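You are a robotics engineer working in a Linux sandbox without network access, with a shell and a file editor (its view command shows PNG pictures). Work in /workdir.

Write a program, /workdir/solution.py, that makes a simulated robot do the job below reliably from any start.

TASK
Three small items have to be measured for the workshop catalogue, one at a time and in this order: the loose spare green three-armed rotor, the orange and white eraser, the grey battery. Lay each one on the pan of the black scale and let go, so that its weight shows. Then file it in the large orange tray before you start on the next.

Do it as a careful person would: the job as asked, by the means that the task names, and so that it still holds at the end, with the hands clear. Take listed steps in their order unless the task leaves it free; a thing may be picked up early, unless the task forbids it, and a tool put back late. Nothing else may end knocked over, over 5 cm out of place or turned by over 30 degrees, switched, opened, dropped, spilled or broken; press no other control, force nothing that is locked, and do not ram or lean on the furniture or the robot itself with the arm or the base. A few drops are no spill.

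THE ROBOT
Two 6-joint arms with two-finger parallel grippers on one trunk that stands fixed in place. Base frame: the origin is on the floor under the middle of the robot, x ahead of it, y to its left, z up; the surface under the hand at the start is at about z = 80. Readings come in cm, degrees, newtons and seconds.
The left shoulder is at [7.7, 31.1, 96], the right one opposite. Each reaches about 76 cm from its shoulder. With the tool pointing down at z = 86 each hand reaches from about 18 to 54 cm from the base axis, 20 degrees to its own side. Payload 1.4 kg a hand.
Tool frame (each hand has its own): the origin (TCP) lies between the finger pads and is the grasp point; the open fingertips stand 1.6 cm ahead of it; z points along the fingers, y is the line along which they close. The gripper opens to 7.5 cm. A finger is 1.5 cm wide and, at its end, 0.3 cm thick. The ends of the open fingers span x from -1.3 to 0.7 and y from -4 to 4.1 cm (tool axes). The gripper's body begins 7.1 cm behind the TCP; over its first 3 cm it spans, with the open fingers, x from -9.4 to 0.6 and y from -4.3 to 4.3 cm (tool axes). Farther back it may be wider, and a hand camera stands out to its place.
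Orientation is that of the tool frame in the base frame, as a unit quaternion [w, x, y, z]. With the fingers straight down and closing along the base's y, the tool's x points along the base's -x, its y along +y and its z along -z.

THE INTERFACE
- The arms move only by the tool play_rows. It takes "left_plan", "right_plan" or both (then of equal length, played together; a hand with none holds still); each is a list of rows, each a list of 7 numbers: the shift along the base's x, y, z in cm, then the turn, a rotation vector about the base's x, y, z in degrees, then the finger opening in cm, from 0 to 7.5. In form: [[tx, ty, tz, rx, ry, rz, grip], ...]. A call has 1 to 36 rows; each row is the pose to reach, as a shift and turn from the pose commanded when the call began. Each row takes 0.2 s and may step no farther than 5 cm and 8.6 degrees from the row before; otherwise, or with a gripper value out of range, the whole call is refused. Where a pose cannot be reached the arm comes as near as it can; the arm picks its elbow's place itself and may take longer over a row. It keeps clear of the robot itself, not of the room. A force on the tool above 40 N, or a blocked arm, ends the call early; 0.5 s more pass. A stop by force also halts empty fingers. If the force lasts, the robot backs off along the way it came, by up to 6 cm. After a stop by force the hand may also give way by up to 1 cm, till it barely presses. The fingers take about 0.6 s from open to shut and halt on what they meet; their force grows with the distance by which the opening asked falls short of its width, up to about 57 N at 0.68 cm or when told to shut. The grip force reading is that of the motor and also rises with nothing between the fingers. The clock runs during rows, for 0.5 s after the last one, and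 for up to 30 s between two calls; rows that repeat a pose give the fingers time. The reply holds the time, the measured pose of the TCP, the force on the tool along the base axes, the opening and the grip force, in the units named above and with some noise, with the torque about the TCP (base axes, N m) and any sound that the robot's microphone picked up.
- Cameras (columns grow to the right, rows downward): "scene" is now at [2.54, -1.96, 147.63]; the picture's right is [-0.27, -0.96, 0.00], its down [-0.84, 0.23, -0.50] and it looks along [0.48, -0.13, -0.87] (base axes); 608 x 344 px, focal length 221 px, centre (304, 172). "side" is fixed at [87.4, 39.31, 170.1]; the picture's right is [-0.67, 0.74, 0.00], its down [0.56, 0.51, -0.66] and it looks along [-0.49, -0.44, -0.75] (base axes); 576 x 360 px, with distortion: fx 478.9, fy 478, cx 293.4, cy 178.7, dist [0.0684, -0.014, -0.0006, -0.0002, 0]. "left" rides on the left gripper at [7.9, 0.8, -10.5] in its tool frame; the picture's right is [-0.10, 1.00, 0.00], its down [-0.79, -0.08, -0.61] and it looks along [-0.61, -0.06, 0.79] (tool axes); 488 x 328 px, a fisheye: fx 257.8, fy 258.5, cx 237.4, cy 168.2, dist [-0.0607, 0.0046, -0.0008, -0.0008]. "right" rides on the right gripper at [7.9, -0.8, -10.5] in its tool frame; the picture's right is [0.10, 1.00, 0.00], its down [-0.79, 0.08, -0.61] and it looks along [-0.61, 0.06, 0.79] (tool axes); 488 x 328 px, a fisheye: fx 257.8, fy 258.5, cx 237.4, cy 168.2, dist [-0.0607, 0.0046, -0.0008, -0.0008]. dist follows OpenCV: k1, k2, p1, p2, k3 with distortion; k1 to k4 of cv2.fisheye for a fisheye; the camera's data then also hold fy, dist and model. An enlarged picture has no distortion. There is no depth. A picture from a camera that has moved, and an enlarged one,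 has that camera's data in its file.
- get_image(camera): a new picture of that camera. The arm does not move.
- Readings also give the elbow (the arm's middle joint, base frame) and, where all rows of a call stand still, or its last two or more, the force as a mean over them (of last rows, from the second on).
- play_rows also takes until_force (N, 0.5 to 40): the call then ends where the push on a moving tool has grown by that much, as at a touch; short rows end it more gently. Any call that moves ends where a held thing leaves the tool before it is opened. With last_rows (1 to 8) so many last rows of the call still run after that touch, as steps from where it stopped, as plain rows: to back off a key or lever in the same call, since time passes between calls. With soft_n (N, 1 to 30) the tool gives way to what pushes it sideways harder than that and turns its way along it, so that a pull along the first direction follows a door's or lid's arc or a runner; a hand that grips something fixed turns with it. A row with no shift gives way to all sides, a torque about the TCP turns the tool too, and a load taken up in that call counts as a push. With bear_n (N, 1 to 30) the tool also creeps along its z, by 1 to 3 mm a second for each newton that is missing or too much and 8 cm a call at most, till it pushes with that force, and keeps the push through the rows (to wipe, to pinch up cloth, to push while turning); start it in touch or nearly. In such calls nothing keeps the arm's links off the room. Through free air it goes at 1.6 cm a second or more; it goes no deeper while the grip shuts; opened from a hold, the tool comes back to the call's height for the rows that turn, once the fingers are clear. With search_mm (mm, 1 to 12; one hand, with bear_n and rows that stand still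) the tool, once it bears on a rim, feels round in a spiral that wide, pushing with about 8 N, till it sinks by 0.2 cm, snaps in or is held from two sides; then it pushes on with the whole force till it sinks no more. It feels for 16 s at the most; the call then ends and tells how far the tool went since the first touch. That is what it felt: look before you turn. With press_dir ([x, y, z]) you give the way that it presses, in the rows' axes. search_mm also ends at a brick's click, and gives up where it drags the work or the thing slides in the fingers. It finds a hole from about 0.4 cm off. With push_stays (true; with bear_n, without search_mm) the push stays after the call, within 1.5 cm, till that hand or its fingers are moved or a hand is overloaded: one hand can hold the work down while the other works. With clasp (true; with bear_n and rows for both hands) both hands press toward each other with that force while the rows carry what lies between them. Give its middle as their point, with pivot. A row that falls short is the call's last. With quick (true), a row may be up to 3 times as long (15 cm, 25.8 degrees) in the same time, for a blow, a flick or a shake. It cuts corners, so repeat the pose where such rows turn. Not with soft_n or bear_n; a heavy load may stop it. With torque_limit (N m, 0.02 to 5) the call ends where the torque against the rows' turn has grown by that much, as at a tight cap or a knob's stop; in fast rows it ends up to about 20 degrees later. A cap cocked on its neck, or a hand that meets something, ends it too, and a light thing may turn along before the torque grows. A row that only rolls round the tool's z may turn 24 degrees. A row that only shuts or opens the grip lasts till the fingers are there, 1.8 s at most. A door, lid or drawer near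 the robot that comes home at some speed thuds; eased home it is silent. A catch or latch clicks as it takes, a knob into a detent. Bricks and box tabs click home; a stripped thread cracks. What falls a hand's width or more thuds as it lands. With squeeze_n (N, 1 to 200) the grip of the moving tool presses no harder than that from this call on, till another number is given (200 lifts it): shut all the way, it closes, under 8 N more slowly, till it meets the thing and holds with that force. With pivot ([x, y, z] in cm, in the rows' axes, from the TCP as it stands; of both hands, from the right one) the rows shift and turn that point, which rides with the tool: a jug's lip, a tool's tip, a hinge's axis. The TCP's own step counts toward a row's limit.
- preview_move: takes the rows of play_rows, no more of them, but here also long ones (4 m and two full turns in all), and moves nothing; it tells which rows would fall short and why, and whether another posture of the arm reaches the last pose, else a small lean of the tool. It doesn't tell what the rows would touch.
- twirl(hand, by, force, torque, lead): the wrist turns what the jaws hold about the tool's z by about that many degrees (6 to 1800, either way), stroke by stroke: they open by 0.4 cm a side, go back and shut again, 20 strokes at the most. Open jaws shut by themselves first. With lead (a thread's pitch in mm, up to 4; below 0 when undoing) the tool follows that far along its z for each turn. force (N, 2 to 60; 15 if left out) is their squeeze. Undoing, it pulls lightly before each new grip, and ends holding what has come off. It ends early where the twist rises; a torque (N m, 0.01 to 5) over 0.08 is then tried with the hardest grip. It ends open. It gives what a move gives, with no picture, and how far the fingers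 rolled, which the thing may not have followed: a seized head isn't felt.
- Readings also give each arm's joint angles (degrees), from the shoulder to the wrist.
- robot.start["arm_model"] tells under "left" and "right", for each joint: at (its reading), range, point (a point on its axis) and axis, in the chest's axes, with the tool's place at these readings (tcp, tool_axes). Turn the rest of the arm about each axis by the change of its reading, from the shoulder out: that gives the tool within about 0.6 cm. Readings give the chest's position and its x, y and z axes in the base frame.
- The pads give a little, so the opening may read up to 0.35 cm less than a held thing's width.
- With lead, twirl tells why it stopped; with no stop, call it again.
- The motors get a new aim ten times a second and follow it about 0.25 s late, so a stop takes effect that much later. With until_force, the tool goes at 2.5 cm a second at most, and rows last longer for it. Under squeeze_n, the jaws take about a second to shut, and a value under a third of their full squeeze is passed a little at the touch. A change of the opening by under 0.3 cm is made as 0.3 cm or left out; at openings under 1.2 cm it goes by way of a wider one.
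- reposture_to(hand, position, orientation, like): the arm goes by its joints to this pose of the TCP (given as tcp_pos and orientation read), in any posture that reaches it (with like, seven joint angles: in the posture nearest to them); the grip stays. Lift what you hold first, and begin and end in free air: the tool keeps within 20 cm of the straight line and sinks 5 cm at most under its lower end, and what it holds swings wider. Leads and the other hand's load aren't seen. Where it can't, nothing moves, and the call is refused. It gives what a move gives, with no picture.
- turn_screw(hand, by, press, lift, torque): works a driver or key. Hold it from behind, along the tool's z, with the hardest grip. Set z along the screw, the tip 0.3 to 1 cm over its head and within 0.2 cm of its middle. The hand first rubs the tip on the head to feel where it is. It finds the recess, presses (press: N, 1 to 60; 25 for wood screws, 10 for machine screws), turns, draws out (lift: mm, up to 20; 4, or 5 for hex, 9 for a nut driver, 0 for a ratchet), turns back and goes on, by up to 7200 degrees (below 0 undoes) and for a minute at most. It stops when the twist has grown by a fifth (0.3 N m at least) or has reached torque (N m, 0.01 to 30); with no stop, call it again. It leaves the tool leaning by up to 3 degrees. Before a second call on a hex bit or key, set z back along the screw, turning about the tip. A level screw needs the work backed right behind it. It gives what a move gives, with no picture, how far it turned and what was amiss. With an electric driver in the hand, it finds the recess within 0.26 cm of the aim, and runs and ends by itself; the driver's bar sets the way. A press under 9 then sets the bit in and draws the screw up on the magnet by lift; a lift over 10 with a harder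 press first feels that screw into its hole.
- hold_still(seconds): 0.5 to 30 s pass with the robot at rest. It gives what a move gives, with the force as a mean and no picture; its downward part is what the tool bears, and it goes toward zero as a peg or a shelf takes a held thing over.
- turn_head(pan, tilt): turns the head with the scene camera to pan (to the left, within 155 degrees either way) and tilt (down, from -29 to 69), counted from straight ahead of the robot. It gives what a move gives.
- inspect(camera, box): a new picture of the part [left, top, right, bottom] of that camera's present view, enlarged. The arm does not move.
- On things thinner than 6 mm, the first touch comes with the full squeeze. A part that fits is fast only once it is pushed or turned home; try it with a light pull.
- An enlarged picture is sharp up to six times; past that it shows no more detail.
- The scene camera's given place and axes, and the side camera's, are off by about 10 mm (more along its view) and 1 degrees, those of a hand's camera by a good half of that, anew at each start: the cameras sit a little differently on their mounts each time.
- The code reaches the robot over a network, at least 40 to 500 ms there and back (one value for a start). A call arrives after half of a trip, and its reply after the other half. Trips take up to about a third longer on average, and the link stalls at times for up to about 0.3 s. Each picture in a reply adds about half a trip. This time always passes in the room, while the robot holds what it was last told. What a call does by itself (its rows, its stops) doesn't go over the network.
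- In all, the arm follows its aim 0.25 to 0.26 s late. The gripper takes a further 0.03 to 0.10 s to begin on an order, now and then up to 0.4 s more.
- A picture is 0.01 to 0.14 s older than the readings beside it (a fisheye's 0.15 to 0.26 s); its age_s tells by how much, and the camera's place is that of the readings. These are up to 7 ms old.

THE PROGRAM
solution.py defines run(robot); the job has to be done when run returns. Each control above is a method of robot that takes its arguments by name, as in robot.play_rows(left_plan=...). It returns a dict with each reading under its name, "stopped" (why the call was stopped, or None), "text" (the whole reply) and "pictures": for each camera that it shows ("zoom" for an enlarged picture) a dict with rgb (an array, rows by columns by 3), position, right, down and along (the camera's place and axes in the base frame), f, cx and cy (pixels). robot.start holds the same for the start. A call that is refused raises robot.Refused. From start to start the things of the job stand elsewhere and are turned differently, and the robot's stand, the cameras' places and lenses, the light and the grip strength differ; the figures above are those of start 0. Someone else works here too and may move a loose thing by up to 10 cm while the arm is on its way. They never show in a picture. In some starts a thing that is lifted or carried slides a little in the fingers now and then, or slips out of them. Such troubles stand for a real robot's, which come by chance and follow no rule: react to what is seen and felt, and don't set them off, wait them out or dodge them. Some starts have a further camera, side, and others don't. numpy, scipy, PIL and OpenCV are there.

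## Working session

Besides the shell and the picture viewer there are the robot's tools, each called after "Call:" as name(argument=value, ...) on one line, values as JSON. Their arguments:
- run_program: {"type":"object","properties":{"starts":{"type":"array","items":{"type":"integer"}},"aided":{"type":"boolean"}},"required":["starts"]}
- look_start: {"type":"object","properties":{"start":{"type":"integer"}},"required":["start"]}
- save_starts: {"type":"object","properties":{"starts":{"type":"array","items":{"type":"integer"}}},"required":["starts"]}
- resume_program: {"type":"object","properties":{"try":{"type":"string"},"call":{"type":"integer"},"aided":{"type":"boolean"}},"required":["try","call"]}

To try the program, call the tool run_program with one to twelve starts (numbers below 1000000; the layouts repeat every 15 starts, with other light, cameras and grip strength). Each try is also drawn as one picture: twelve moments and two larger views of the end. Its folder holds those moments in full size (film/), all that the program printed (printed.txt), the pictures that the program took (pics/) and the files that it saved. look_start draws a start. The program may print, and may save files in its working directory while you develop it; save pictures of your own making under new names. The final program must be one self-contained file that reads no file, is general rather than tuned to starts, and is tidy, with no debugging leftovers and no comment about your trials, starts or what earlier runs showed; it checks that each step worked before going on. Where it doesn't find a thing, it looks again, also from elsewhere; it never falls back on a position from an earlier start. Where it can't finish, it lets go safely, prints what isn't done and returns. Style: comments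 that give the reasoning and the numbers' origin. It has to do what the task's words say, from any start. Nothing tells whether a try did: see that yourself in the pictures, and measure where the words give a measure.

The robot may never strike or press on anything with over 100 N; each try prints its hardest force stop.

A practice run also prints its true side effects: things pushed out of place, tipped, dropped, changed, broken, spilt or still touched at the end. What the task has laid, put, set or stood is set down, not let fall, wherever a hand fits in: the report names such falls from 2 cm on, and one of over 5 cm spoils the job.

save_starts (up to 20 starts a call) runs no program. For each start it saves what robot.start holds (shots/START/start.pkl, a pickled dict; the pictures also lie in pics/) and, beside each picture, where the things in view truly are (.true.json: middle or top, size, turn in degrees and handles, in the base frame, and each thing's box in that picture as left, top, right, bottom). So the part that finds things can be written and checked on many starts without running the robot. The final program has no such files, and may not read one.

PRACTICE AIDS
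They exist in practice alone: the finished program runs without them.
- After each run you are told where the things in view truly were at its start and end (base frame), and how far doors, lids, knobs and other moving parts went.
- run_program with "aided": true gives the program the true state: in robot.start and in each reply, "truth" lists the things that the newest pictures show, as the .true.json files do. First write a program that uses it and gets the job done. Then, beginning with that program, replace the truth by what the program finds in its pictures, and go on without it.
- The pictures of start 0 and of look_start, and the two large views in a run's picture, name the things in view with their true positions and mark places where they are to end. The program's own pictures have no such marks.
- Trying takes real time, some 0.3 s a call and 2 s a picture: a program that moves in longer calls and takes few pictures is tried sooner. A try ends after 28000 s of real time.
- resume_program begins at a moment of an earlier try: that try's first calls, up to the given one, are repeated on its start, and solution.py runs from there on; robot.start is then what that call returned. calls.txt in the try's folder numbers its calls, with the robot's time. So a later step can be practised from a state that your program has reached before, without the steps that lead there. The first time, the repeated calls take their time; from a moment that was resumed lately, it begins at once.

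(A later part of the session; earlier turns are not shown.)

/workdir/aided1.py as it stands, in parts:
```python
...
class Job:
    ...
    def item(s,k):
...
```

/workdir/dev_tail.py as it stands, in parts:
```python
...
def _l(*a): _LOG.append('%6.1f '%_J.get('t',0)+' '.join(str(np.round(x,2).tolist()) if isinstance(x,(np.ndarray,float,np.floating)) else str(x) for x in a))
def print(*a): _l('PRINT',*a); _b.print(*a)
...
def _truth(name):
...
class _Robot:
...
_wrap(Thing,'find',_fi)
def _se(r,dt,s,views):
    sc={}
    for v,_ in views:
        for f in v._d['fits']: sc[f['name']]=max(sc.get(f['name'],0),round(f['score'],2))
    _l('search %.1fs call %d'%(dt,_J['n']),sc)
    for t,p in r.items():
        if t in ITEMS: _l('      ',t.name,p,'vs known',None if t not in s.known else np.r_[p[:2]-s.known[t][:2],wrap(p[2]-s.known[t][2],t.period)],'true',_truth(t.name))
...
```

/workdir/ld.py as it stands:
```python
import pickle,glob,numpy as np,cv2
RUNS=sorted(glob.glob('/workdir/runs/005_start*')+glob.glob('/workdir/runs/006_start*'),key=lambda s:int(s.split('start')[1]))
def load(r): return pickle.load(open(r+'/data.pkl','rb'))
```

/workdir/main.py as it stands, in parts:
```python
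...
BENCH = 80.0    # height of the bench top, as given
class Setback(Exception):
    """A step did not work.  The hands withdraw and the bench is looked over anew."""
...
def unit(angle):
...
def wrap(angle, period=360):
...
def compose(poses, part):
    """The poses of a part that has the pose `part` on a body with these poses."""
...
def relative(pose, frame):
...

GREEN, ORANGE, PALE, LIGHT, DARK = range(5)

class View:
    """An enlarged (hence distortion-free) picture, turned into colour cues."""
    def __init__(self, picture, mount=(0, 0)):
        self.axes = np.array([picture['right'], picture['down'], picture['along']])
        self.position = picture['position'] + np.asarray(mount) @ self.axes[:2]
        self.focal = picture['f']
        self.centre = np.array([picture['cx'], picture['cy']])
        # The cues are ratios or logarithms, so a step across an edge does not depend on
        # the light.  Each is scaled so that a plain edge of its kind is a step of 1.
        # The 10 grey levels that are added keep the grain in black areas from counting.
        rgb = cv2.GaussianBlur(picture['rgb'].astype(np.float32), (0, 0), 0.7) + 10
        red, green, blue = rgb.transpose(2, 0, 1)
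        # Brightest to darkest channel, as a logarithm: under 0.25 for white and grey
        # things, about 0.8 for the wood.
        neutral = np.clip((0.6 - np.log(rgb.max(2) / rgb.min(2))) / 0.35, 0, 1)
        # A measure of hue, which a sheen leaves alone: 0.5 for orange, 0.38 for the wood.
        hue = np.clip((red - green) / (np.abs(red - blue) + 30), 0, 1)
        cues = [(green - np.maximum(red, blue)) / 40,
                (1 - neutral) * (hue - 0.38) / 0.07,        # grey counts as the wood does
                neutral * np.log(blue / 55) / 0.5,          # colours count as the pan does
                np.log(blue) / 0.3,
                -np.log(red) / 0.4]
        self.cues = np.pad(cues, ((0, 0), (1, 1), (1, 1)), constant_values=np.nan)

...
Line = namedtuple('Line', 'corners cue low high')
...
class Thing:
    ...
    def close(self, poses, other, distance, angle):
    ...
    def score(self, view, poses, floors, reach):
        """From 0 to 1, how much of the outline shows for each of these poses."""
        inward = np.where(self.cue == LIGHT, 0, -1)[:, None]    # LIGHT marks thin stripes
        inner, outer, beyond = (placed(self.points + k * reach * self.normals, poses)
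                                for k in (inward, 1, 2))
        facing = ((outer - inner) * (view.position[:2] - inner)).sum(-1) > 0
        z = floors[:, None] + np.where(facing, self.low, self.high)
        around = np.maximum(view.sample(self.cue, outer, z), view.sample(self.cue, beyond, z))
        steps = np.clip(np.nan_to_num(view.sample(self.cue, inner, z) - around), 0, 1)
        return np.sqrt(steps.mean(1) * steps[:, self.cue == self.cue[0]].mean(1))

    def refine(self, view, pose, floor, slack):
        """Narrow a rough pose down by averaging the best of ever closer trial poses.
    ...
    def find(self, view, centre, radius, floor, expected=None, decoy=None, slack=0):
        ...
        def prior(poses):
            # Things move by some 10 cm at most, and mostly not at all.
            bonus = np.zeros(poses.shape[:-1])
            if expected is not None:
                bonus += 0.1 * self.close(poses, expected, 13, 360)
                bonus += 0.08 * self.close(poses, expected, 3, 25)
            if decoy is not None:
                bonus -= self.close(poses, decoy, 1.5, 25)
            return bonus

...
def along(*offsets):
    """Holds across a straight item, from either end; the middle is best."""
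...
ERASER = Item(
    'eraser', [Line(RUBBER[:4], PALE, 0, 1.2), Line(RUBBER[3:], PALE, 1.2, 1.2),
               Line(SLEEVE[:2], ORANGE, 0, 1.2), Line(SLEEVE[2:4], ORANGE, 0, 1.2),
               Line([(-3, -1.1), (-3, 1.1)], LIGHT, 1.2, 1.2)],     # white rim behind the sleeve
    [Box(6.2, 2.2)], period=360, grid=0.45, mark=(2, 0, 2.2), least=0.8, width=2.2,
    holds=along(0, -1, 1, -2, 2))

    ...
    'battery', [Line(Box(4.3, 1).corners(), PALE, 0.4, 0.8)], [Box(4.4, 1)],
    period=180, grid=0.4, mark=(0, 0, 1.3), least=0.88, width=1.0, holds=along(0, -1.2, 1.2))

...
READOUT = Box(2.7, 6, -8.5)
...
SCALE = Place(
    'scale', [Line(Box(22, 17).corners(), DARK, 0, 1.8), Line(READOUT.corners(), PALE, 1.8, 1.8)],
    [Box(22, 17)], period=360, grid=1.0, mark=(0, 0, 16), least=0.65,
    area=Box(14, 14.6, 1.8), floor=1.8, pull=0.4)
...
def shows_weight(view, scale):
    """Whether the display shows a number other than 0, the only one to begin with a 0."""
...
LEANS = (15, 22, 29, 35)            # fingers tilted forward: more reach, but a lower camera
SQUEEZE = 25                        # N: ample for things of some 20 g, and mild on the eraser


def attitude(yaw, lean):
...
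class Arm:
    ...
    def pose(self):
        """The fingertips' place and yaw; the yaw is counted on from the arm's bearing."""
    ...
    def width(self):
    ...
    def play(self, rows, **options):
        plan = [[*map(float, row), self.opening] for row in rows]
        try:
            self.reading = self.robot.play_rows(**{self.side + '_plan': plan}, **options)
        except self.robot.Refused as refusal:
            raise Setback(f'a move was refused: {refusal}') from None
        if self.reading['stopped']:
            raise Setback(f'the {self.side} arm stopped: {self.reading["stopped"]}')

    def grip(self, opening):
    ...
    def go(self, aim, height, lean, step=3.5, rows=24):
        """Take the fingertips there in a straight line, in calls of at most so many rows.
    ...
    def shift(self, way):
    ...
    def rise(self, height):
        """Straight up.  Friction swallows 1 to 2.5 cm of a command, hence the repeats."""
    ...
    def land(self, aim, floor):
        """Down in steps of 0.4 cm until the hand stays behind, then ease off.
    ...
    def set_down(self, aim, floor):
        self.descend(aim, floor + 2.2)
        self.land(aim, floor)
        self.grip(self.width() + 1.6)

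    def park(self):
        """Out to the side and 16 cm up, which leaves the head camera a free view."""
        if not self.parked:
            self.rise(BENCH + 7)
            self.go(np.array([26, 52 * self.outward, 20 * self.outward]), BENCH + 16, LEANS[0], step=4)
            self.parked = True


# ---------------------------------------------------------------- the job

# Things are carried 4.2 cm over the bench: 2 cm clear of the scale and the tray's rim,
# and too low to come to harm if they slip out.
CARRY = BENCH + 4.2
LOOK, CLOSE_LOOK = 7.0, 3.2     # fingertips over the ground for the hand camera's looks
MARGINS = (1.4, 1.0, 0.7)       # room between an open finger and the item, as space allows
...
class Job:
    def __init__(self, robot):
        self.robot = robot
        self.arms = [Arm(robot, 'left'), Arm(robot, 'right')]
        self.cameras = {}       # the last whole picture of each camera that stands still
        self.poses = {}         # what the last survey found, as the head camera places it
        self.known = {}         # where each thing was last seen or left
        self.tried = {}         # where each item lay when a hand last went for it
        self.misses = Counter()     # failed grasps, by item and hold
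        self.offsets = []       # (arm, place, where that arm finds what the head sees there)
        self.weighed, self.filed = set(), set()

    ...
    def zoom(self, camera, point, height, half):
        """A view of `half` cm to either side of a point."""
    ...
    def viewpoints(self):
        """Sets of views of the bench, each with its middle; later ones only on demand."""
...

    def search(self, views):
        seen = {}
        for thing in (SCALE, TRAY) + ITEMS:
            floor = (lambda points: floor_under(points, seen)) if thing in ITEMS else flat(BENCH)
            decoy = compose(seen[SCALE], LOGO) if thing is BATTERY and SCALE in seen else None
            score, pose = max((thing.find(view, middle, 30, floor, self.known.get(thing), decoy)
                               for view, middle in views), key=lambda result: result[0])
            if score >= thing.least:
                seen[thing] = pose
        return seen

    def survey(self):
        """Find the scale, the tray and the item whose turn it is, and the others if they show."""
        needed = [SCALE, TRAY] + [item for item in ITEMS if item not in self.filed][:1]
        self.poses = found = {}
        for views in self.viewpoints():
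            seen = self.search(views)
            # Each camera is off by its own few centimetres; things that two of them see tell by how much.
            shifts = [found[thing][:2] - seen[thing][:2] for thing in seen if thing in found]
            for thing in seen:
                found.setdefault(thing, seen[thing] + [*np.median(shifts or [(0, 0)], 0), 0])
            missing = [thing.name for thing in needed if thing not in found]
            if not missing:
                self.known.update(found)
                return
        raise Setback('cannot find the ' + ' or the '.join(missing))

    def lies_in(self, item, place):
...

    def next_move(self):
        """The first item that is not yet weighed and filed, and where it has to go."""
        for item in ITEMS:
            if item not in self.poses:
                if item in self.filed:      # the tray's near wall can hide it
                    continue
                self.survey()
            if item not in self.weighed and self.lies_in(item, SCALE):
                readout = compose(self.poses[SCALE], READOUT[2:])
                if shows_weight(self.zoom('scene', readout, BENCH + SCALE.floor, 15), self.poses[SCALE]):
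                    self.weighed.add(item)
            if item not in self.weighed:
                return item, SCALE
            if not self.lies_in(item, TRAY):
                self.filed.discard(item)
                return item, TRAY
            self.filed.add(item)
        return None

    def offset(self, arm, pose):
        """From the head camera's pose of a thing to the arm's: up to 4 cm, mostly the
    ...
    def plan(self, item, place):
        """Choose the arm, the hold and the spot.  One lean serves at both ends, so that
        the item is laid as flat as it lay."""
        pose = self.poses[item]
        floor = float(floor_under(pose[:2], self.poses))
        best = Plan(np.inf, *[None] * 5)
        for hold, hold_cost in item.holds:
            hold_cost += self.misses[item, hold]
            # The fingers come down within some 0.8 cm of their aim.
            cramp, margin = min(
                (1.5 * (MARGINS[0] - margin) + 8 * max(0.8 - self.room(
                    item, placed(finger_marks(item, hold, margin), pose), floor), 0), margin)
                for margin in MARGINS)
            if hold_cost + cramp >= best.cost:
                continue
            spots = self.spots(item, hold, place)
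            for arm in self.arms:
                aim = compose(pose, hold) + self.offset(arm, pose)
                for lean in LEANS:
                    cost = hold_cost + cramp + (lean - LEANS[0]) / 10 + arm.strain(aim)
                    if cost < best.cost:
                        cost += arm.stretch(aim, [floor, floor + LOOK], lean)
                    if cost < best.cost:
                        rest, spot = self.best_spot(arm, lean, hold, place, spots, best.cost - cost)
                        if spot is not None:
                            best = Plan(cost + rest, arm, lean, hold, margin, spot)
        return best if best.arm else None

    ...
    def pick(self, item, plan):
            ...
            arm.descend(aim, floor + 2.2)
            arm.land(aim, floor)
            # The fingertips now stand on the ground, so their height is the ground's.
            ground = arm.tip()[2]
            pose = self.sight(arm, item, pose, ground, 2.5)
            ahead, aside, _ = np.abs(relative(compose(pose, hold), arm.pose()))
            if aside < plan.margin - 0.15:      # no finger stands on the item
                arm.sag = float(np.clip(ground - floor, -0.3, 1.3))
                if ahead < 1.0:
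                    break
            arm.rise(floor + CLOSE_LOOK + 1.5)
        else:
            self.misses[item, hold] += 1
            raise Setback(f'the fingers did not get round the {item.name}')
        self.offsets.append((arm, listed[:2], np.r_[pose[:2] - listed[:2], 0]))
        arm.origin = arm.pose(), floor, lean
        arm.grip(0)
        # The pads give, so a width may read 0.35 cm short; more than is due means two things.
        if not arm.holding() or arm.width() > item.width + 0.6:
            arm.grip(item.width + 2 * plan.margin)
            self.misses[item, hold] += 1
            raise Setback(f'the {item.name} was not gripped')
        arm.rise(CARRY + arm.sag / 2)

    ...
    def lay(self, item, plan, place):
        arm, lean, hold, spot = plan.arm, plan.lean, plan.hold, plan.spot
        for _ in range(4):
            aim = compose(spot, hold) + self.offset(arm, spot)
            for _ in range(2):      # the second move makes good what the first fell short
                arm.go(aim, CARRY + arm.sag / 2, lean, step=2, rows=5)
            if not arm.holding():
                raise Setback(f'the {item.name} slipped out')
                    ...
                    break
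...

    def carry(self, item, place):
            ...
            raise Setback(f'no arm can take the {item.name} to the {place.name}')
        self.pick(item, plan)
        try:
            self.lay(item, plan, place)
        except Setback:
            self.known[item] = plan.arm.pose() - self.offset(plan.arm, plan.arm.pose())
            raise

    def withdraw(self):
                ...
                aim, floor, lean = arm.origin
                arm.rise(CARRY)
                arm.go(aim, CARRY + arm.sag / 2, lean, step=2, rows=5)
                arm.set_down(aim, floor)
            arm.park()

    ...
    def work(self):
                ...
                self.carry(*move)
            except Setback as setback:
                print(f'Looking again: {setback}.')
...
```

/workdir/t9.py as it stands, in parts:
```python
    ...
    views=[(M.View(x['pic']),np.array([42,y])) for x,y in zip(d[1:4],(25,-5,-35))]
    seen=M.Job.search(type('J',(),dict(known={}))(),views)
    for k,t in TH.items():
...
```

View /workdir/v/t.png

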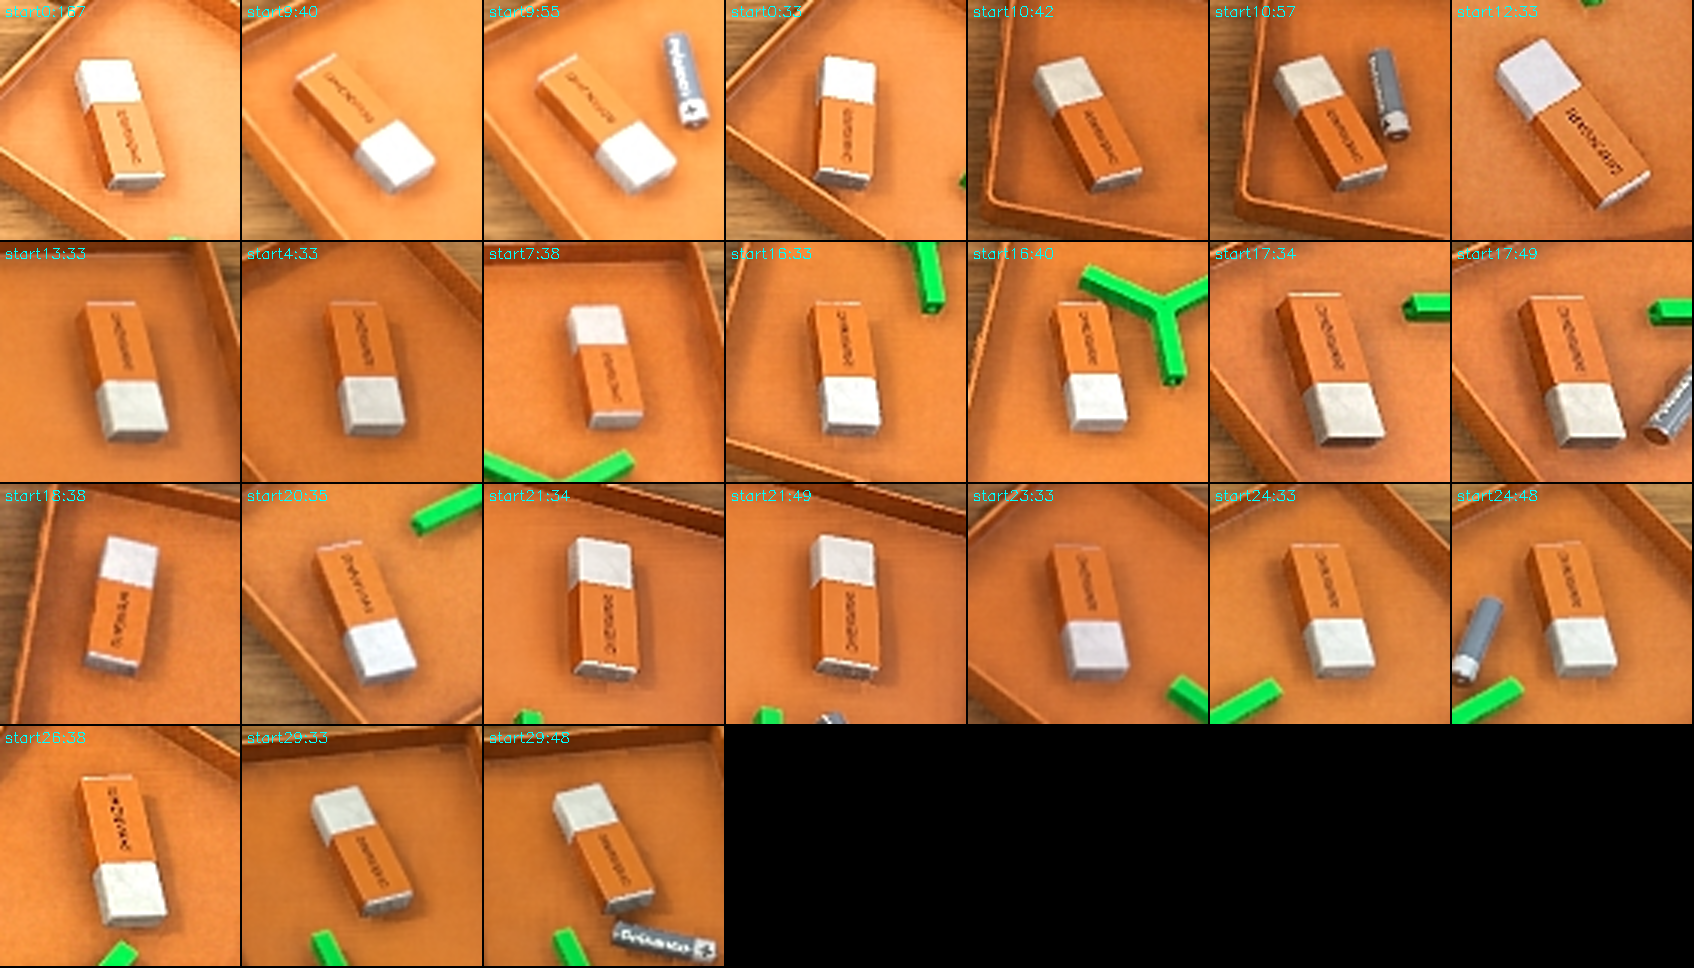

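```bash
cd /workdir && cat > t11.py <<'E'
import pickle,numpy as np,main as M,sys
from collections import defaultdict
E=pickle.load(open('er.pkl','rb'))
R=defaultdict(list)
for o in E:
    v=M.View(o['pic'],o['mount']); hand=o['cam']!='scene'
    res=[]
    for turn in range(0,360,30):
        yaw=o['yaw']+turn; p=np.r_[o['white']-2*M.unit(yaw),yaw]
        s,p=M.ERASER.refine(v,p,o['floor'],.5*hand)
        res.append((s,abs(M.wrap(p[2]-o['yaw']))))
    true=max([s for s,d in res if d<12] or [0]); wrong=max(s for s,d in res if d>35)
    R['hand' if hand else 'head',o['where']].append((true-wrong,true,wrong,o['run']+':%d'%o['i']))
for k in sorted(R):
    a=sorted(R[k]); print(k,len(a),'true min %.2f med %.2f wrong max %.2f'%(min(x[1] for x in a),np.median([x[1] for x in a]),max(x[2] for x in a)),['%.2f %s'%(x[0],x[3]) for x in a[:4]])
E
time python3 t11.py
python3 - <<'E'
s=open('/workdir/main.py').read()
s=s.replace("GREEN, ORANGE, PALE, LIGHT, DARK = range(5)","GREEN, ORANGE, PALE, DARK, LIGHT, INK = range(6)      # the last two are for thin stripes")
s=s.replace("""                np.log(blue) / 0.3,
                -np.log(red) / 0.4]""","""                -np.log(red) / 0.4,
                np.log(blue) / 0.3,
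                -np.log(red) / 0.12]""")
s=s.replace("inward = np.where(self.cue == LIGHT, 0, -1)[:, None]    # LIGHT marks thin stripes","inward = np.where(self.cue >= LIGHT, 0, -1)[:, None]    # a stripe is sampled on its line")
s=s.replace("""               Line([(-3, -1.1), (-3, 1.1)], LIGHT, 1.2, 1.2)],     # white rim behind the sleeve""",
"""               # In the tray, orange on orange, only the white rim behind the sleeve and
               # the lettering on it tell which way it points.
               Line([(-3, -1.1), (-3, 1.1)], LIGHT, 1.2, 1.2),
               Line([(-2.4, 0), (0.5, 0), (-2.4, 0)], INK, 1.2, 1.2)],""")
open('/workdir/main.py','w').write(s)
E
python3 t11.py
```

```text
('hand', 'bench') 77 true min 0.67 med 0.94 wrong max 0.90 ['-0.08 008_start4:20', '-0.03 008_start13:20', '0.00 008_start13:21', '0.02 007_start9:27']
('hand', 'pan') 55 true min 0.69 med 0.99 wrong max 0.84 ['0.01 007_start9:35', '0.08 007_start0:159', '0.09 007_start0:160', '0.11 008_start13:29']
('hand', 'tray') 3 true min 0.82 med 0.82 wrong max 0.84 ['-0.02 009_start16:36', '-0.02 009_start16:37', '0.00 009_start16:35']
('head', 'bench') 23 true min 0.85 med 0.93 wrong max 0.89 ['0.04 007_start0:3', '0.04 007_start0:19', '0.04 007_start0:51', '0.04 009_start21:2']
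('head', 'pan') 18 true min 0.83 med 0.98 wrong max 0.77 ['0.09 007_start9:31', '0.16 009_start20:26', '0.17 009_start16:25', '0.22 009_start17:25']
('head', 'tray') 24 true min 0.75 med 0.80 wrong max 0.86 ['-0.08 009_start16:33', '-0.07 008_start13:33', '-0.05 009_start23:33', '-0.04 009_start20:35']
('hand', 'bench') 77 true min 0.65 med 0.94 wrong max 0.85 ['-0.06 008_start4:20', '0.05 008_start13:20', '0.05 007_start0:10', '0.06 007_start0:42']
('hand', 'pan') 55 true min 0.67 med 0.98 wrong max 0.76 ['0.12 007_start0:159', '0.13 007_start0:160', '0.13 007_start9:35', '0.16 007_start9:36']
('hand', 'tray') 3 true min 0.81 med 0.84 wrong max 0.78 ['0.06 009_start16:36', '0.06 009_start16:35', '0.10 009_start16:37']
('head', 'bench') 23 true min 0.84 med 0.94 wrong max 0.83 ['0.08 007_start9:3', '0.12 007_start0:67', '0.13 007_start0:51', '0.13 007_start0:3']
('head', 'pan') 18 true min 0.81 med 0.98 wrong max 0.72 ['0.16 007_start9:31', '0.18 007_start0:153', '0.24 009_start20:26', '0.24 009_start16:25']
('head', 'tray') 24 true min 0.81 med 0.84 wrong max 0.78 ['0.04 009_start16:33', '0.05 009_start16:40', '0.06 009_start24:48', '0.07 009_start20:35']
real	0m50.817s
user	0m49.793s
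sys	0m0.276s
```

```bash
cd /workdir && python3 t9.py | grep -i "eraser\|MISS"; python3 sh.py 4 450 008_start4:20 008_start13:20 007_start0:10,159
```

```text
off start4 low eraser right 0.5930537045001983 [ 36.64   0.41 126.39] [ 33.7   7.1 138. ]
off start4 down eraser right 0.5557903409004211 [ 36.68   0.27 124.41] [ 33.7   7.1 138. ]
eraser down    [0.56 0.92 1.02] 1.14 [1.18 1.18]
eraser false   [0.61 0.61 0.62] 0.63 [0.65 0.65]
eraser hover   [0.92 0.96 1.05] 1.16 [1.18 1.18]
eraser in      [1.   1.01 1.01] 1.06 [1.07 1.07]
eraser low     [0.59 0.91 1.  ] 1.16 [1.18 1.18]
eraser on      [1.14 1.14 1.15] 1.16 [1.18 1.18]
eraser true    [0.89 0.89 0.93] 0.97 [1. 1.]
```

View /workdir/v/t.png

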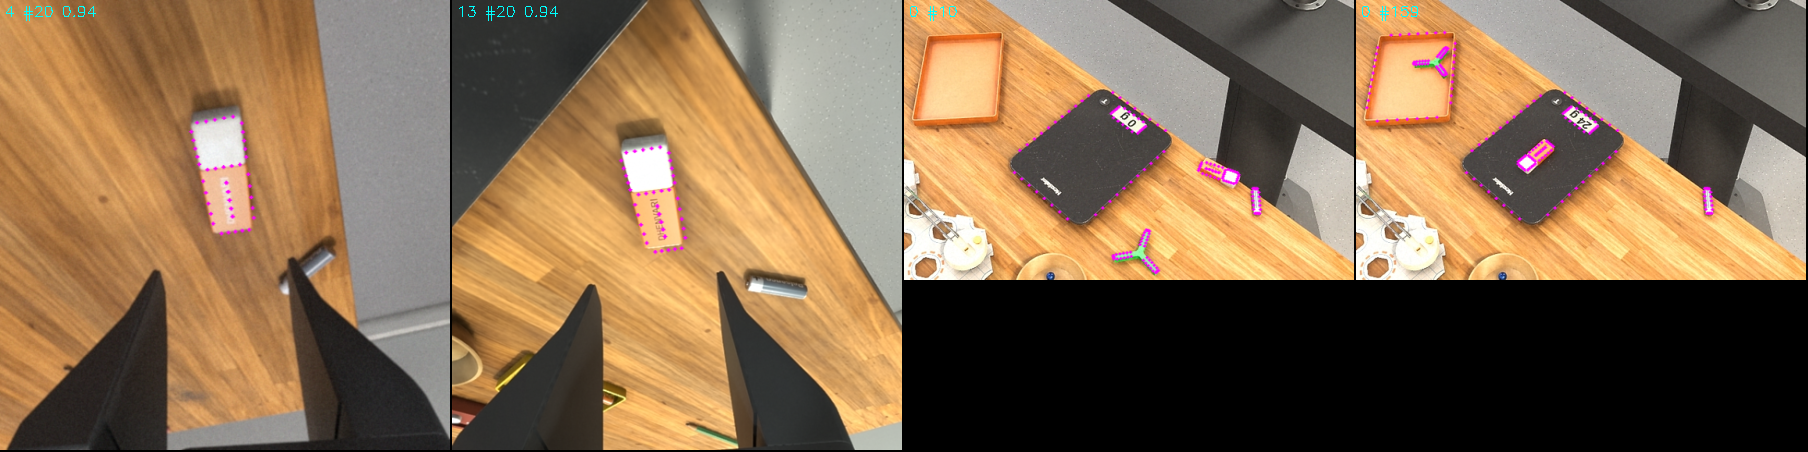

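```bash
cd /workdir && cat > tr1.py <<'E'
import sys,pickle,numpy as np,main as M
from scipy.spatial.transform import Rotation as R
T=pickle.load(open('runs/%s/trace.pkl'%sys.argv[1],'rb')); t0,t1=float(sys.argv[2]),float(sys.argv[3]); names=sys.argv[4:]
for k,r in T:
    if not t0<=r['time']<=t1: continue
    s='left' if 'left_plan' in k else 'right'; w,x,y,z=r[s+'_orientation']
    tip=np.array(r[s+'_tcp_pos'])+R.from_quat([x,y,z,w]).as_matrix()@M.TIP
    tr={t['name']:t for t in r.get('truth') or []}
    print('%.1f'%r['time'],s[0],np.round(k[s+'_plan'][-1],1)[[0,1,2,6]],np.round(tip,2),'F',r[s+'_wrist_force'],'w',r[s+'_gripper_width'],[(tr[n].get('centre') or tr[n]['top'],tr[n].get('tilt')) for n in tr if any(n.startswith(a) for a in names)][:2],r['stopped'] or '')
E
python3 tr1.py 009_start16 253 272 "orange block" eraser;echo; python3 tr1.py 009_start17 120 145 "orange block" spare
```

```text
253.4 r [ 0.   0.  -0.2  0. ] [ 46.52 -25.87  84.23] F [5.0, 0.8, -0.5] w 2.15 [([50.0, -28.7, 80.8], 0), ([46.4, -25.8, 84.6], 1)] 
255.2 r [ 0.1  0.1 -1.5  0. ] [ 46.87 -25.79  83.55] F [0.5, -0.8, 1.7] w 2.15 [([50.0, -28.7, 80.8], 0), ([46.8, -25.7, 84.0], 1)] 
256.4 r [-0.3 -0.  -1.2  0. ] [ 46.66 -25.79  82.57] F [-0.1, 0.1, 1.5] w 2.15 [([50.0, -28.7, 80.8], 0), ([46.6, -25.8, 83.0], 1)] 
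257.5 r [ 0.  -0.  -0.4  0. ] [ 46.71 -25.81  82.15] F [0.8, -0.1, 1.5] w 2.15 [([50.0, -28.7, 80.8], 0), ([46.6, -25.8, 82.6], 1)] 
258.6 r [-0.   0.  -0.4  0. ] [ 46.7  -25.76  81.75] F [-0.6, 0.7, 1.5] w 2.15 [([50.0, -28.7, 80.8], 0), ([46.6, -25.8, 82.2], 1)] 
259.7 r [ 0.  -0.  -0.4  0. ] [ 46.74 -25.76  81.37] F [0.2, 0.8, 1.2] w 2.15 [([50.0, -28.7, 80.8], 0), ([46.7, -25.8, 81.9], 1)] 
260.9 r [ 0.  -0.  -0.4  0. ] [ 46.68 -25.83  80.98] F [-1.3, -0.7, 1.4] w 2.15 [([50.0, -28.7, 80.8], 0), ([46.6, -25.8, 81.5], 1)] 
262.0 r [-0.   0.  -0.4  0. ] [ 46.77 -25.81  80.54] F [0.0, -0.9, 1.5] w 2.15 [([50.0, -28.7, 80.8], 0), ([46.7, -25.7, 81.0], 1)] 
263.1 r [-0.   0.  -0.4  0. ] [ 46.73 -25.83  80.35] F [3.1, 0.8, 3.5] w 2.15 [([50.0, -28.7, 80.8], 0), ([46.6, -25.8, 80.8], 1)] 
264.2 r [-0.   0.  -0.4  0. ] [ 46.73 -25.79  80.32] F [0.1, 0.4, 6.2] w 2.15 [([50.0, -28.7, 80.8], 0), ([46.6, -25.8, 80.8], 1)] 
265.4 r [-0.   0.  -0.4  0. ] [ 46.76 -25.79  80.27] F [0.6, 0.6, 7.1] w 2.15 [([50.0, -28.7, 80.8], 0), ([46.7, -25.8, 80.8], 1)] 
266.5 r [0.  0.  1.1 0. ] [ 46.76 -25.76  80.32] F [-0.8, 0.0, 1.1] w 2.15 [([50.0, -28.7, 80.8], 0), ([46.7, -25.8, 80.8], 1)] 
268.0 r [0.  0.  0.  3.8] [ 46.84 -25.68  80.32] F [0.6, 1.0, 2.2] w 3.73 [([50.1, -29.3, 80.8], 0), ([46.7, -26.4, 80.8], 0)] 
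270.1 r [0.  0.  6.7 3.8] [ 46.28 -25.71  85.92] F [0.1, 0.5, -2.2] w 3.73 [([50.1, -29.3, 80.8], 0), ([46.7, -26.4, 80.8], 0)] 
271.2 r [0.  0.  1.1 3.8] [ 46.38 -25.76  86.95] F [-0.5, 0.2, -1.9] w 3.73 [([50.1, -29.3, 80.8], 0), ([46.7, -26.4, 80.8], 0)] 

121.0 r [0.  0.  2.3 0. ] [38.12 -9.06 83.26] F [-1.7, -1.0, -2.9] w 0.72 [([35.7, -9.2, 83.4], 2), ([36.4, -45.3, 80.2], None)] 
122.2 r [0.  0.  1.1 0. ] [38.22 -9.01 84.32] F [0.6, -0.1, -2.5] w 0.7 [([35.8, -9.2, 84.5], 2), ([36.4, -45.3, 80.2], None)] 
123.9 r [ 0.4 -9.1  0.1  0. ] [ 38.75 -18.04  84.9 ] F [5.1, 1.2, -0.8] w 0.7 [([36.3, -17.7, 85.1], 1), ([36.4, -45.3, 80.2], None)] 
125.7 r [ 0.3 -9.1 -0.5  0. ] [ 39.14 -27.18  84.39] F [5.6, 1.6, -0.9] w 0.7 [([36.6, -26.3, 84.6], 1), ([36.4, -45.3, 80.8], 0)] 
127.7 r [ 0.3 -8.4 -0.   0. ] [ 39.51 -35.63  84.81] F [-3.7, 1.2, 0.0] w 0.7 [([37.1, -34.2, 85.1], 0), ([36.4, -45.3, 80.8], 0)] 
129.5 r [ 0.3 -8.4 -0.4  0. ] [ 39.92 -44.11  84.22] F [-3.7, 2.1, 0.1] w 0.7 [([37.7, -42.2, 84.4], 0), ([36.4, -45.3, 80.8], 0)] 
131.1 r [ 0.1 -5.   0.2  0. ] [ 39.9  -49.11  84.53] F [-7.1, 5.3, -0.3] w 0.7 [([37.8, -46.9, 84.7], 1), ([36.4, -45.3, 80.8], 0)] 
132.2 r [ 0.1 -0.1 -0.1  0. ] [ 40.09 -49.25  84.43] F [-2.1, 1.7, 1.0] w 0.7 [([38.0, -47.0, 84.6], 1), ([36.4, -45.3, 80.8], 0)] 
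134.2 r [-0.1  0.1 -1.5  0. ] [ 40.01 -49.26  83.18] F [2.2, -0.5, 2.4] w 0.7 [([37.9, -47.0, 83.3], 1), ([36.4, -45.3, 80.8], 0)] 
135.4 r [-0.1  0.1 -0.8  0. ] [ 39.89 -49.24  82.43] F [1.5, 0.2, 3.4] w 0.7 [([37.8, -47.0, 82.6], 1), ([36.4, -45.3, 80.8], 0)] 
136.5 r [ 0.   0.1 -0.4  0. ] [ 39.88 -49.2   81.93] F [1.2, -1.0, 1.6] w 0.7 [([37.8, -46.9, 82.1], 1), ([36.4, -45.3, 80.8], 0)] 
137.7 r [ 0.   0.  -0.4  0. ] [ 39.97 -49.24  81.62] F [-0.6, 0.5, 1.6] w 0.7 [([37.9, -47.0, 81.8], 1), ([36.4, -45.3, 80.8], 0)] 
138.9 r [ 0.   0.  -0.4  0. ] [ 39.99 -49.28  81.22] F [-0.1, 0.7, 2.1] w 0.7 [([37.9, -47.0, 81.4], 1), ([36.4, -45.3, 80.8], 0)] 
140.1 r [ 0.   0.  -0.4  0. ] [ 39.98 -49.21  80.82] F [0.2, 0.1, 2.3] w 0.7 [([37.9, -47.0, 81.0], 1), ([36.4, -45.3, 80.8], 0)] 
141.2 r [-0.  -0.  -0.4  0. ] [ 39.94 -49.21  80.52] F [-0.7, 0.0, 3.4] w 0.7 [([37.8, -47.0, 80.7], 1), ([36.4, -45.3, 80.8], 0)] 
142.5 r [ 0.   0.  -0.4  0. ] [ 40.04 -49.18  80.48] F [-1.0, 1.4, 3.8] w 0.7 [([37.9, -47.0, 80.7], 1), ([36.4, -45.3, 80.8], 0)] 
143.7 r [ 0.   0.  -0.4  0. ] [ 40.04 -49.2   80.46] F [-0.1, 0.4, 7.3] w 0.7 [([37.9, -47.0, 80.7], 1), ([36.4, -45.3, 80.8], 0)] 
144.8 r [0.  0.  0.9 0. ] [ 40.03 -49.21  80.52] F [-0.4, -0.6, 3.0] w 0.7 [([37.9, -47.0, 80.7], 1), ([36.4, -45.3, 80.8], 0)] 
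```

```bash
cd /workdir && cat > tr2.py <<'E'
import sys,glob,pickle,numpy as np,main as M
from scipy.spatial.transform import Rotation as R
N={'spare printed rotor without magnets':.5,'eraser':.6,'grey battery':.5}
for f in sorted(sum([glob.glob('runs/%s_*/trace.pkl'%a) for a in sys.argv[1:]],[])):
    T=pickle.load(open(f,'rb')); segs=[]; cur=[]
    for k,r in T:
        s='left' if 'left_plan' in k else 'right'; row=np.array(k[s+'_plan'][-1])
        if row[6]==0 and r[s+'_gripper_width']>.3:
            if np.linalg.norm(row[:2])>1.5:
                tcp=np.array(r[s+'_tcp_pos'])
                c=[(np.linalg.norm(np.array(t['centre'])-tcp),t['centre'][2]-N[t['name']]-80) for t in r.get('truth') or [] if t['name'] in N]
                if c and min(c)[0]<6: cur.append(min(c)[1])
        elif cur: segs.append(cur); cur=[]
    print(f.split('/')[1],' '.join('%.1f-%.1f'%(min(c),max(c)) for c in segs))
E
python3 tr2.py 008 009
```

```text
008_start0 3.8-4.8 3.9-4.4 3.8-4.4 3.9-4.3 3.8-4.7 3.6-4.7
008_start10 4.1-4.6 3.0-4.1 3.9-4.6 2.7-4.1 4.0-4.6 2.8-4.1
008_start12 3.7-4.7 4.2-4.4 3.8-4.4 4.1-4.3 3.7-4.6 4.2-4.3
008_start13 3.9-4.5 4.1-4.6 4.0-4.7 4.1-4.7 4.1-4.6 4.2-4.6
008_start4 3.9-4.8 3.8-4.0 3.7-4.3 3.6-4.5 4.1-4.3 3.9-4.2
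008_start7 4.3-4.5 3.3-4.2 4.0-5.0 2.6-5.1 4.0-4.9 3.2-4.4
009_start16 3.8-5.2 4.1-4.9 3.9-5.4 4.1-4.6 4.9-4.9 4.0-4.2 4.1-4.6
009_start17 3.8-4.7 3.9-4.6 4.1-4.4 4.0-4.4 4.2-4.4 4.1-4.6
009_start18 4.1-4.4 4.2-4.8 3.9-4.5 3.9-4.7 4.1-4.5 4.2-4.8
009_start20 3.8-5.0 2.9-4.2 3.8-4.9 3.1-4.1 3.9-4.8 3.2-4.2
009_start21 3.5-4.6 4.1-4.6 3.5-4.3 4.2-4.6 3.4-4.5 4.1-4.7
009_start23 3.9-4.8 4.2-4.6 3.8-4.6 4.1-4.8 4.2-4.5 4.2-4.8
009_start24 4.0-5.0 4.1-4.2 3.8-4.6 3.6-4.5 4.0-4.7 4.2-4.2
009_start26 3.8-4.5 4.1-4.4 4.1-4.6 4.0-4.4 3.9-4.6 4.2-4.4
009_start29 3.9-4.8 3.6-4.1 3.8-4.6 4.2-4.6 3.9-4.5 4.3-4.5
```

```bash
cd /workdir && python3 - <<'E'
s=open('main.py').read()
def rep(a,b,n=1):
    global s
    assert s.count(a)==n,(s.count(a),a)
    s=s.replace(a,b)
rep("""            # Things move by some 10 cm at most, and mostly not at all.
            bonus = np.zeros(poses.shape[:-1])
            if expected is not None:
                bonus += 0.1 * self.close(poses, expected, 13, 360)
                bonus += 0.08 * self.close(poses, expected, 3, 25)
""","""            # Things move by some 10 cm at most, seldom turn, and mostly stay where they are.
            bonus = np.zeros(poses.shape[:-1])
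            if expected is not None:
                for distance, angle in ((13, 360), (13, 25), (3, 25)):
                    bonus += 0.06 * self.close(poses, expected, distance, angle)
""")
rep("""        try:
            self.reading = self.robot.play_rows(**{self.side + '_plan': plan}, **options)
        except self.robot.Refused as refusal:
            raise Setback(f'a move was refused: {refusal}') from None
""","""        self.reading = self.robot.play_rows(**{self.side + '_plan': plan}, **options)
""")
rep("""        self.land(aim, floor)
        self.grip(self.width() + 1.6)
""","""        self.land(aim, floor)
        # Fingers that open on the ground would drag the light tray along, so they are
        # first coaxed a millimetre or two off it.
        ground = self.tip()[2]
        for _ in range(6):
            if self.tip()[2] < ground + 0.1:
                self.shift([0, 0, 0.3])
        self.grip(self.width() + 1.6)

    def convey(self, aim, lean):
        \"\"\"Carry a thing there level.  The second move makes good what the first fell short.\"\"\"
        self.rise(CARRY + self.sag)
        for _ in range(2):
            self.go(aim, CARRY + self.sag, lean, step=2, rows=5)
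""")
rep("""# Things are carried 4.2 cm over the bench: 2 cm clear of the scale and the tray's rim,
# and too low to come to harm if they slip out.
CARRY = BENCH + 4.2
""","")
rep("""SQUEEZE = 25                        # N: ample for things of some 20 g, and mild on the eraser
""","""SQUEEZE = 25                        # N: ample for things of some 20 g, and mild on the eraser
CARRY = BENCH + 3.7                 # 2 cm clear of the scale and the tray's rim, and no higher
""")
rep("""        else:
            self.misses[item, hold] += 1
            raise Setback(f'the fingers did not""","""        else:
            raise Setback(f'the fingers did not""")
rep("""            self.misses[item, hold] += 1
            raise Setback(f'the {item.name} was not gripped')
        arm.rise(CARRY + arm.sag / 2)
""","""            raise Setback(f'the {item.name} was not gripped')
""")
rep("""            for _ in range(2):      # the second move makes good what the first fell short
                arm.go(aim, CARRY + arm.sag / 2, lean, step=2, rows=5)
""","""            arm.convey(aim, lean)
""")
rep("""        self.pick(item, plan)
        try:
            self.lay(item, plan, place)
        except Setback:
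            self.known[item] = plan.arm.pose() - self.offset(plan.arm, plan.arm.pose())
            raise
""","""        # A hold counts as failed until it has worked, so that others get their turn.
        self.misses[item, plan.hold] += 1
        self.pick(item, plan)
        try:
            self.lay(item, plan, place)
        except Setback:
            hand = plan.arm.pose() - self.offset(plan.arm, plan.arm.pose())
            self.known[item] = compose(hand, relative(np.zeros(3), np.array(plan.hold)))
            raise
        self.misses[item, plan.hold] -= 1
""")
rep("""                arm.rise(CARRY)
                arm.go(aim, CARRY + arm.sag / 2, lean, step=2, rows=5)
""","""                arm.convey(aim, lean)
""")
rep("except Setback as setback:","except (Setback, self.robot.Refused) as setback:",2)
rep("""            if item not in self.weighed and self.lies_in(item, SCALE):
                readout = compose(self.poses[SCALE], READOUT[2:])
                if shows_weight(self.zoom('scene', readout, BENCH + SCALE.floor, 15), self.poses[SCALE]):
                    self.weighed.add(item)
""","""            if item not in self.weighed and self.lies_in(item, SCALE):
                self.read_scale(item)
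""")
rep("""    def next_move(self):
""","""    def read_scale(self, item):
        \"\"\"Note the item as weighed if the display shows a weight.\"\"\"
        scale = self.poses[SCALE]
        view = self.zoom('scene', compose(scale, READOUT[2:]), BENCH + SCALE.floor, 15)
        if not shows_weight(view, scale):
            self.unread[item] += 1
            if self.unread[item] < 3:
                return
            # Laying it a fourth time would not help against glare on the display.
            print(f'Not checked: the {item.name} lies free on the pan, but no weight can be read.')
        self.weighed.add(item)

    def next_move(self):
""")
rep("""        self.misses = Counter()     # failed grasps, by item and hold
""","""        self.misses = Counter()     # failed tries, by item and hold
        self.unread = Counter()     # how often each item lay on the pan with no weight to be read
""")
rep("""    def search(self, views):
""","""    def search(self, views, doubt):
""")
rep("if score >= thing.least:\n                seen","if score >= thing.least + doubt:\n                seen")
rep("""        for views in self.viewpoints():
            seen = self.search(views)
""","""        for attempt, views in enumerate(self.viewpoints()):
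            # The side and hand cameras see more that looks alike, so more is asked of them.
            seen = self.search(views, doubt=0 if attempt < 2 else 0.1)
""")
open('main.py','w').write(s)
E
sed -i 's/def _se(r,dt,s,views):/def _se(r,dt,s,views,doubt=0):/' dev_tail.py; sed -i 's/),views)$/),views,0)/' t9.py; grep -h "Looking\|PLAN" runs/009_start{17,18,20,26}/log.txt | cut -c1-150
```

```text
  22.9 PLAN 0.7s rotor scale cost 0.66 left lean 15 hold [-1.0, 1.73, 300.0] margin 1.4 spot [38.16, -11.68, 15.0] local [1.8, -0.0, 15.83]
  86.2 PLAN 0.5s rotor tray cost 0.36 right lean 15 hold [2.0, 0.0, 0.0] margin 1.4 spot [39.48, -49.56, 330.0] local [-4.0, -1.0, -144.81]
 151.7 PLAN 0.4s eraser scale cost 0.88 right lean 15 hold [0.0, 0.0, 180.0] margin 1.4 spot [38.16, -11.68, 180.0] local [1.8, -0.0, -179.18]
 218.4 PLAN 0.2s eraser tray cost 0.57 right lean 15 hold [0.0, 0.0, 180.0] margin 1.4 spot [35.8, -41.24, 180.0] local [5.0, -1.0, 64.9]
 281.2 PLAN 0.4s battery scale cost 0.86 right lean 15 hold [0.0, 0.0, 0.0] margin 1.4 spot [38.16, -11.67, 0.0] local [1.8, -0.0, 0.74]
 347.1 PLAN 0.1s battery tray cost 0.54 right lean 15 hold [0.0, 0.0, 0.0] margin 1.4 spot [34.76, -46.11, 315.0] local [1.0, 2.0, -159.82]
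  23.0 PLAN 0.4s rotor scale cost 0.25 left lean 15 hold [-1.0, 1.73, 300.0] margin 1.4 spot [38.6, 5.74, 30.0] local [1.8, 0.0, 30.52]
  38.8 PRINT Looking again: the rotor is gone from under the hand.
  44.1 PLAN 0.4s rotor scale cost 0.3 left lean 15 hold [-1.0, 1.73, 300.0] margin 1.4 spot [38.66, 5.71, 30.0] local [1.8, 0.0, 30.73]
  97.1 PLAN 2.1s rotor tray cost 0.95 right lean 15 hold [-1.0, -1.73, 420.0] margin 1.4 spot [41.05, -31.06, 300.0] local [-4.0, -1.0, -135.45]
 159.2 PLAN 0.6s eraser scale cost 1.21 left lean 15 hold [0.0, 0.0, 0.0] margin 1.4 spot [38.64, 5.74, 0.0] local [1.8, -0.0, 0.58]
 216.5 PLAN 2.1s eraser tray cost 1.1 right lean 15 hold [0.0, 0.0, 0.0] margin 1.4 spot [43.31, -22.34, 345.0] local [5.0, -1.0, -90.31]
 277.5 PLAN 0.3s battery scale cost 1.12 left lean 15 hold [0.0, 0.0, 0.0] margin 1.4 spot [38.62, 5.7, 0.0] local [1.8, 0.0, 0.78]
 333.1 PLAN 1.6s battery tray cost 0.96 right lean 15 hold [0.0, 0.0, 0.0] margin 1.4 spot [39.38, -25.45, 0.0] local [1.0, 2.0, -75.1]
  23.7 PLAN 0.8s rotor scale cost 0.77 left lean 15 hold [-1.0, 1.73, 300.0] margin 1.4 spot [48.31, -0.58, 30.0] local [1.8, 0.0, 31.17]
  82.6 PLAN 1.7s rotor tray cost 1.76 right lean 22 hold [2.0, 0.0, 0.0] margin 1.4 spot [47.97, -29.74, 0.0] local [-4.0, -1.0, -123.23]
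 169.7 PLAN 0.5s eraser scale cost 1.67 left lean 15 hold [0.0, 0.0, 180.0] margin 1.4 spot [48.31, -0.61, 180.0] local [1.8, 0.0, -178.68]
 226.5 PLAN 2.4s eraser tray cost 2.19 right lean 22 hold [0.0, 0.0, 180.0] margin 1.4 spot [41.34, -23.25, 195.0] local [5.0, 1.0, 72.15]
 291.8 PLAN 0.4s battery scale cost 2.1 left lean 15 hold [0.0, 0.0, 180.0] margin 1.4 spot [47.35, 0.39, 180.0] local [0.8, 1.0, -178.87]
 355.4 PLAN 2.0s battery tray cost 2.36 right lean 22 hold [0.0, 0.0, 0.0] margin 1.4 spot [42.14, -26.34, 330.0] local [2.0, 2.0, -152.95]
  23.0 PLAN 0.4s rotor scale cost 0.42 left lean 15 hold [-1.0, 1.73, 300.0] margin 1.4 spot [40.34, -0.22, 15.0] local [1.8, 0.0, 15.05]
  77.8 PLAN 1.7s rotor tray cost 0.54 right lean 15 hold [-1.0, -1.73, 420.0] margin 1.4 spot [32.29, -22.44, 315.0] local [4.0, 1.0, 174.87]
  97.6 PRINT Looking again: the rotor is gone from under the hand.
 105.5 PLAN 1.6s rotor tray cost 0.41 right lean 15 hold [-1.0, -1.73, 420.0] margin 1.4 spot [32.28, -22.48, 315.0] local [4.0, 1.0, 174.7]
 161.2 PLAN 0.4s eraser scale cost 0.76 left lean 15 hold [0.0, 0.0, 180.0] margin 1.4 spot [40.29, -0.19, 180.0] local [1.8, 0.0, 179.98]
 214.5 PLAN 1.9s eraser tray cost 0.72 right lean 15 hold [0.0, 0.0, 180.0] margin 1.4 spot [39.69, -26.04, 180.0] local [-4.0, -1.0, 39.62]
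 273.4 PLAN 0.3s battery scale cost 0.72 left lean 15 hold [0.0, 0.0, 0.0] margin 1.4 spot [40.34, -0.2, 0.0] local [1.8, 0.0, 0.03]
 329.8 PLAN 1.0s battery tray cost 0.66 right lean 15 hold [0.0, 0.0, 0.0] margin 1.4 spot [36.5, -22.08, 0.0] local [1.0, -2.0, -140.41]
```

```bash
cd /workdir && python3 - <<'E'
s=open('main.py').read()
def rep(a,b,n=1):
    global s
    assert s.count(a)==n,(s.count(a),a)
    s=s.replace(a,b)
rep("hold_cost += self.misses[item, hold]\n","hold_cost += 0.4 * self.misses[item, hold] ** 2     # one miss may be chance\n")
rep("holds=along(0, -1, 1, -2, 2))","holds=along(0, -0.9, 0.9, -1.8, 1.8))")
rep("holds=along(0, -1.2, 1.2))","holds=along(0, -0.9, 0.9))")
rep("if ahead < 1.0:","if ahead < 0.8:")
open('main.py','w').write(s)
E
cat > fault_tail.py <<'E'

# ======== development: simulated slips
_F=dict(left=4)
_ga=_Robot.__getattr__
def _ga2(s,n):
    g=_ga(s,n)
    if n!='play_rows': return g
    def h(**k):
        side='left' if 'left_plan' in k else 'right'; rows=k[side+'_plan']
        if 'rng' not in _F: _F['rng']=np.random.default_rng(int(abs(s.start['right_tcp_pos'][0]*1000+s.start['left_tcp_pos'][1]*77777)))
        held=_F.get(side,0)>.3 and rows[-1][6]==0 and np.linalg.norm(rows[-1][:2])>2
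        if held and _F['left_n']>0 and _F['rng'].random()<.2:
            _F['left_n']-=1
            m=_F['rng'].integers(1,len(rows)+1)
            g(**{side+'_plan':rows[:m]})
            g(**{side+'_plan':[[0,0,0,0,0,0,_F[side]+.8]]*2})
            r=dict(g(**{side+'_plan':[[0,0,0,0,0,0,0]]*2})); r['stopped']='the held thing left the tool (simulated)'
            _l('SLIP at',np.array(r[side+'_tcp_pos']),[(n,_truth(n).round(1).tolist()) for n in('rotor','eraser','battery') if _truth(n) is not None])
        else: r=g(**k)
        _F[side]=r[side+'_gripper_width'] if rows[-1][6]==0 else 0
        return r
    return h
_F=dict(left_n=4)
_Robot.__getattr__=_ga2
E
cat main.py dev_tail.py fault_tail.py > solution.py && python3 -c "import solution"
```

```text
(no output)
```

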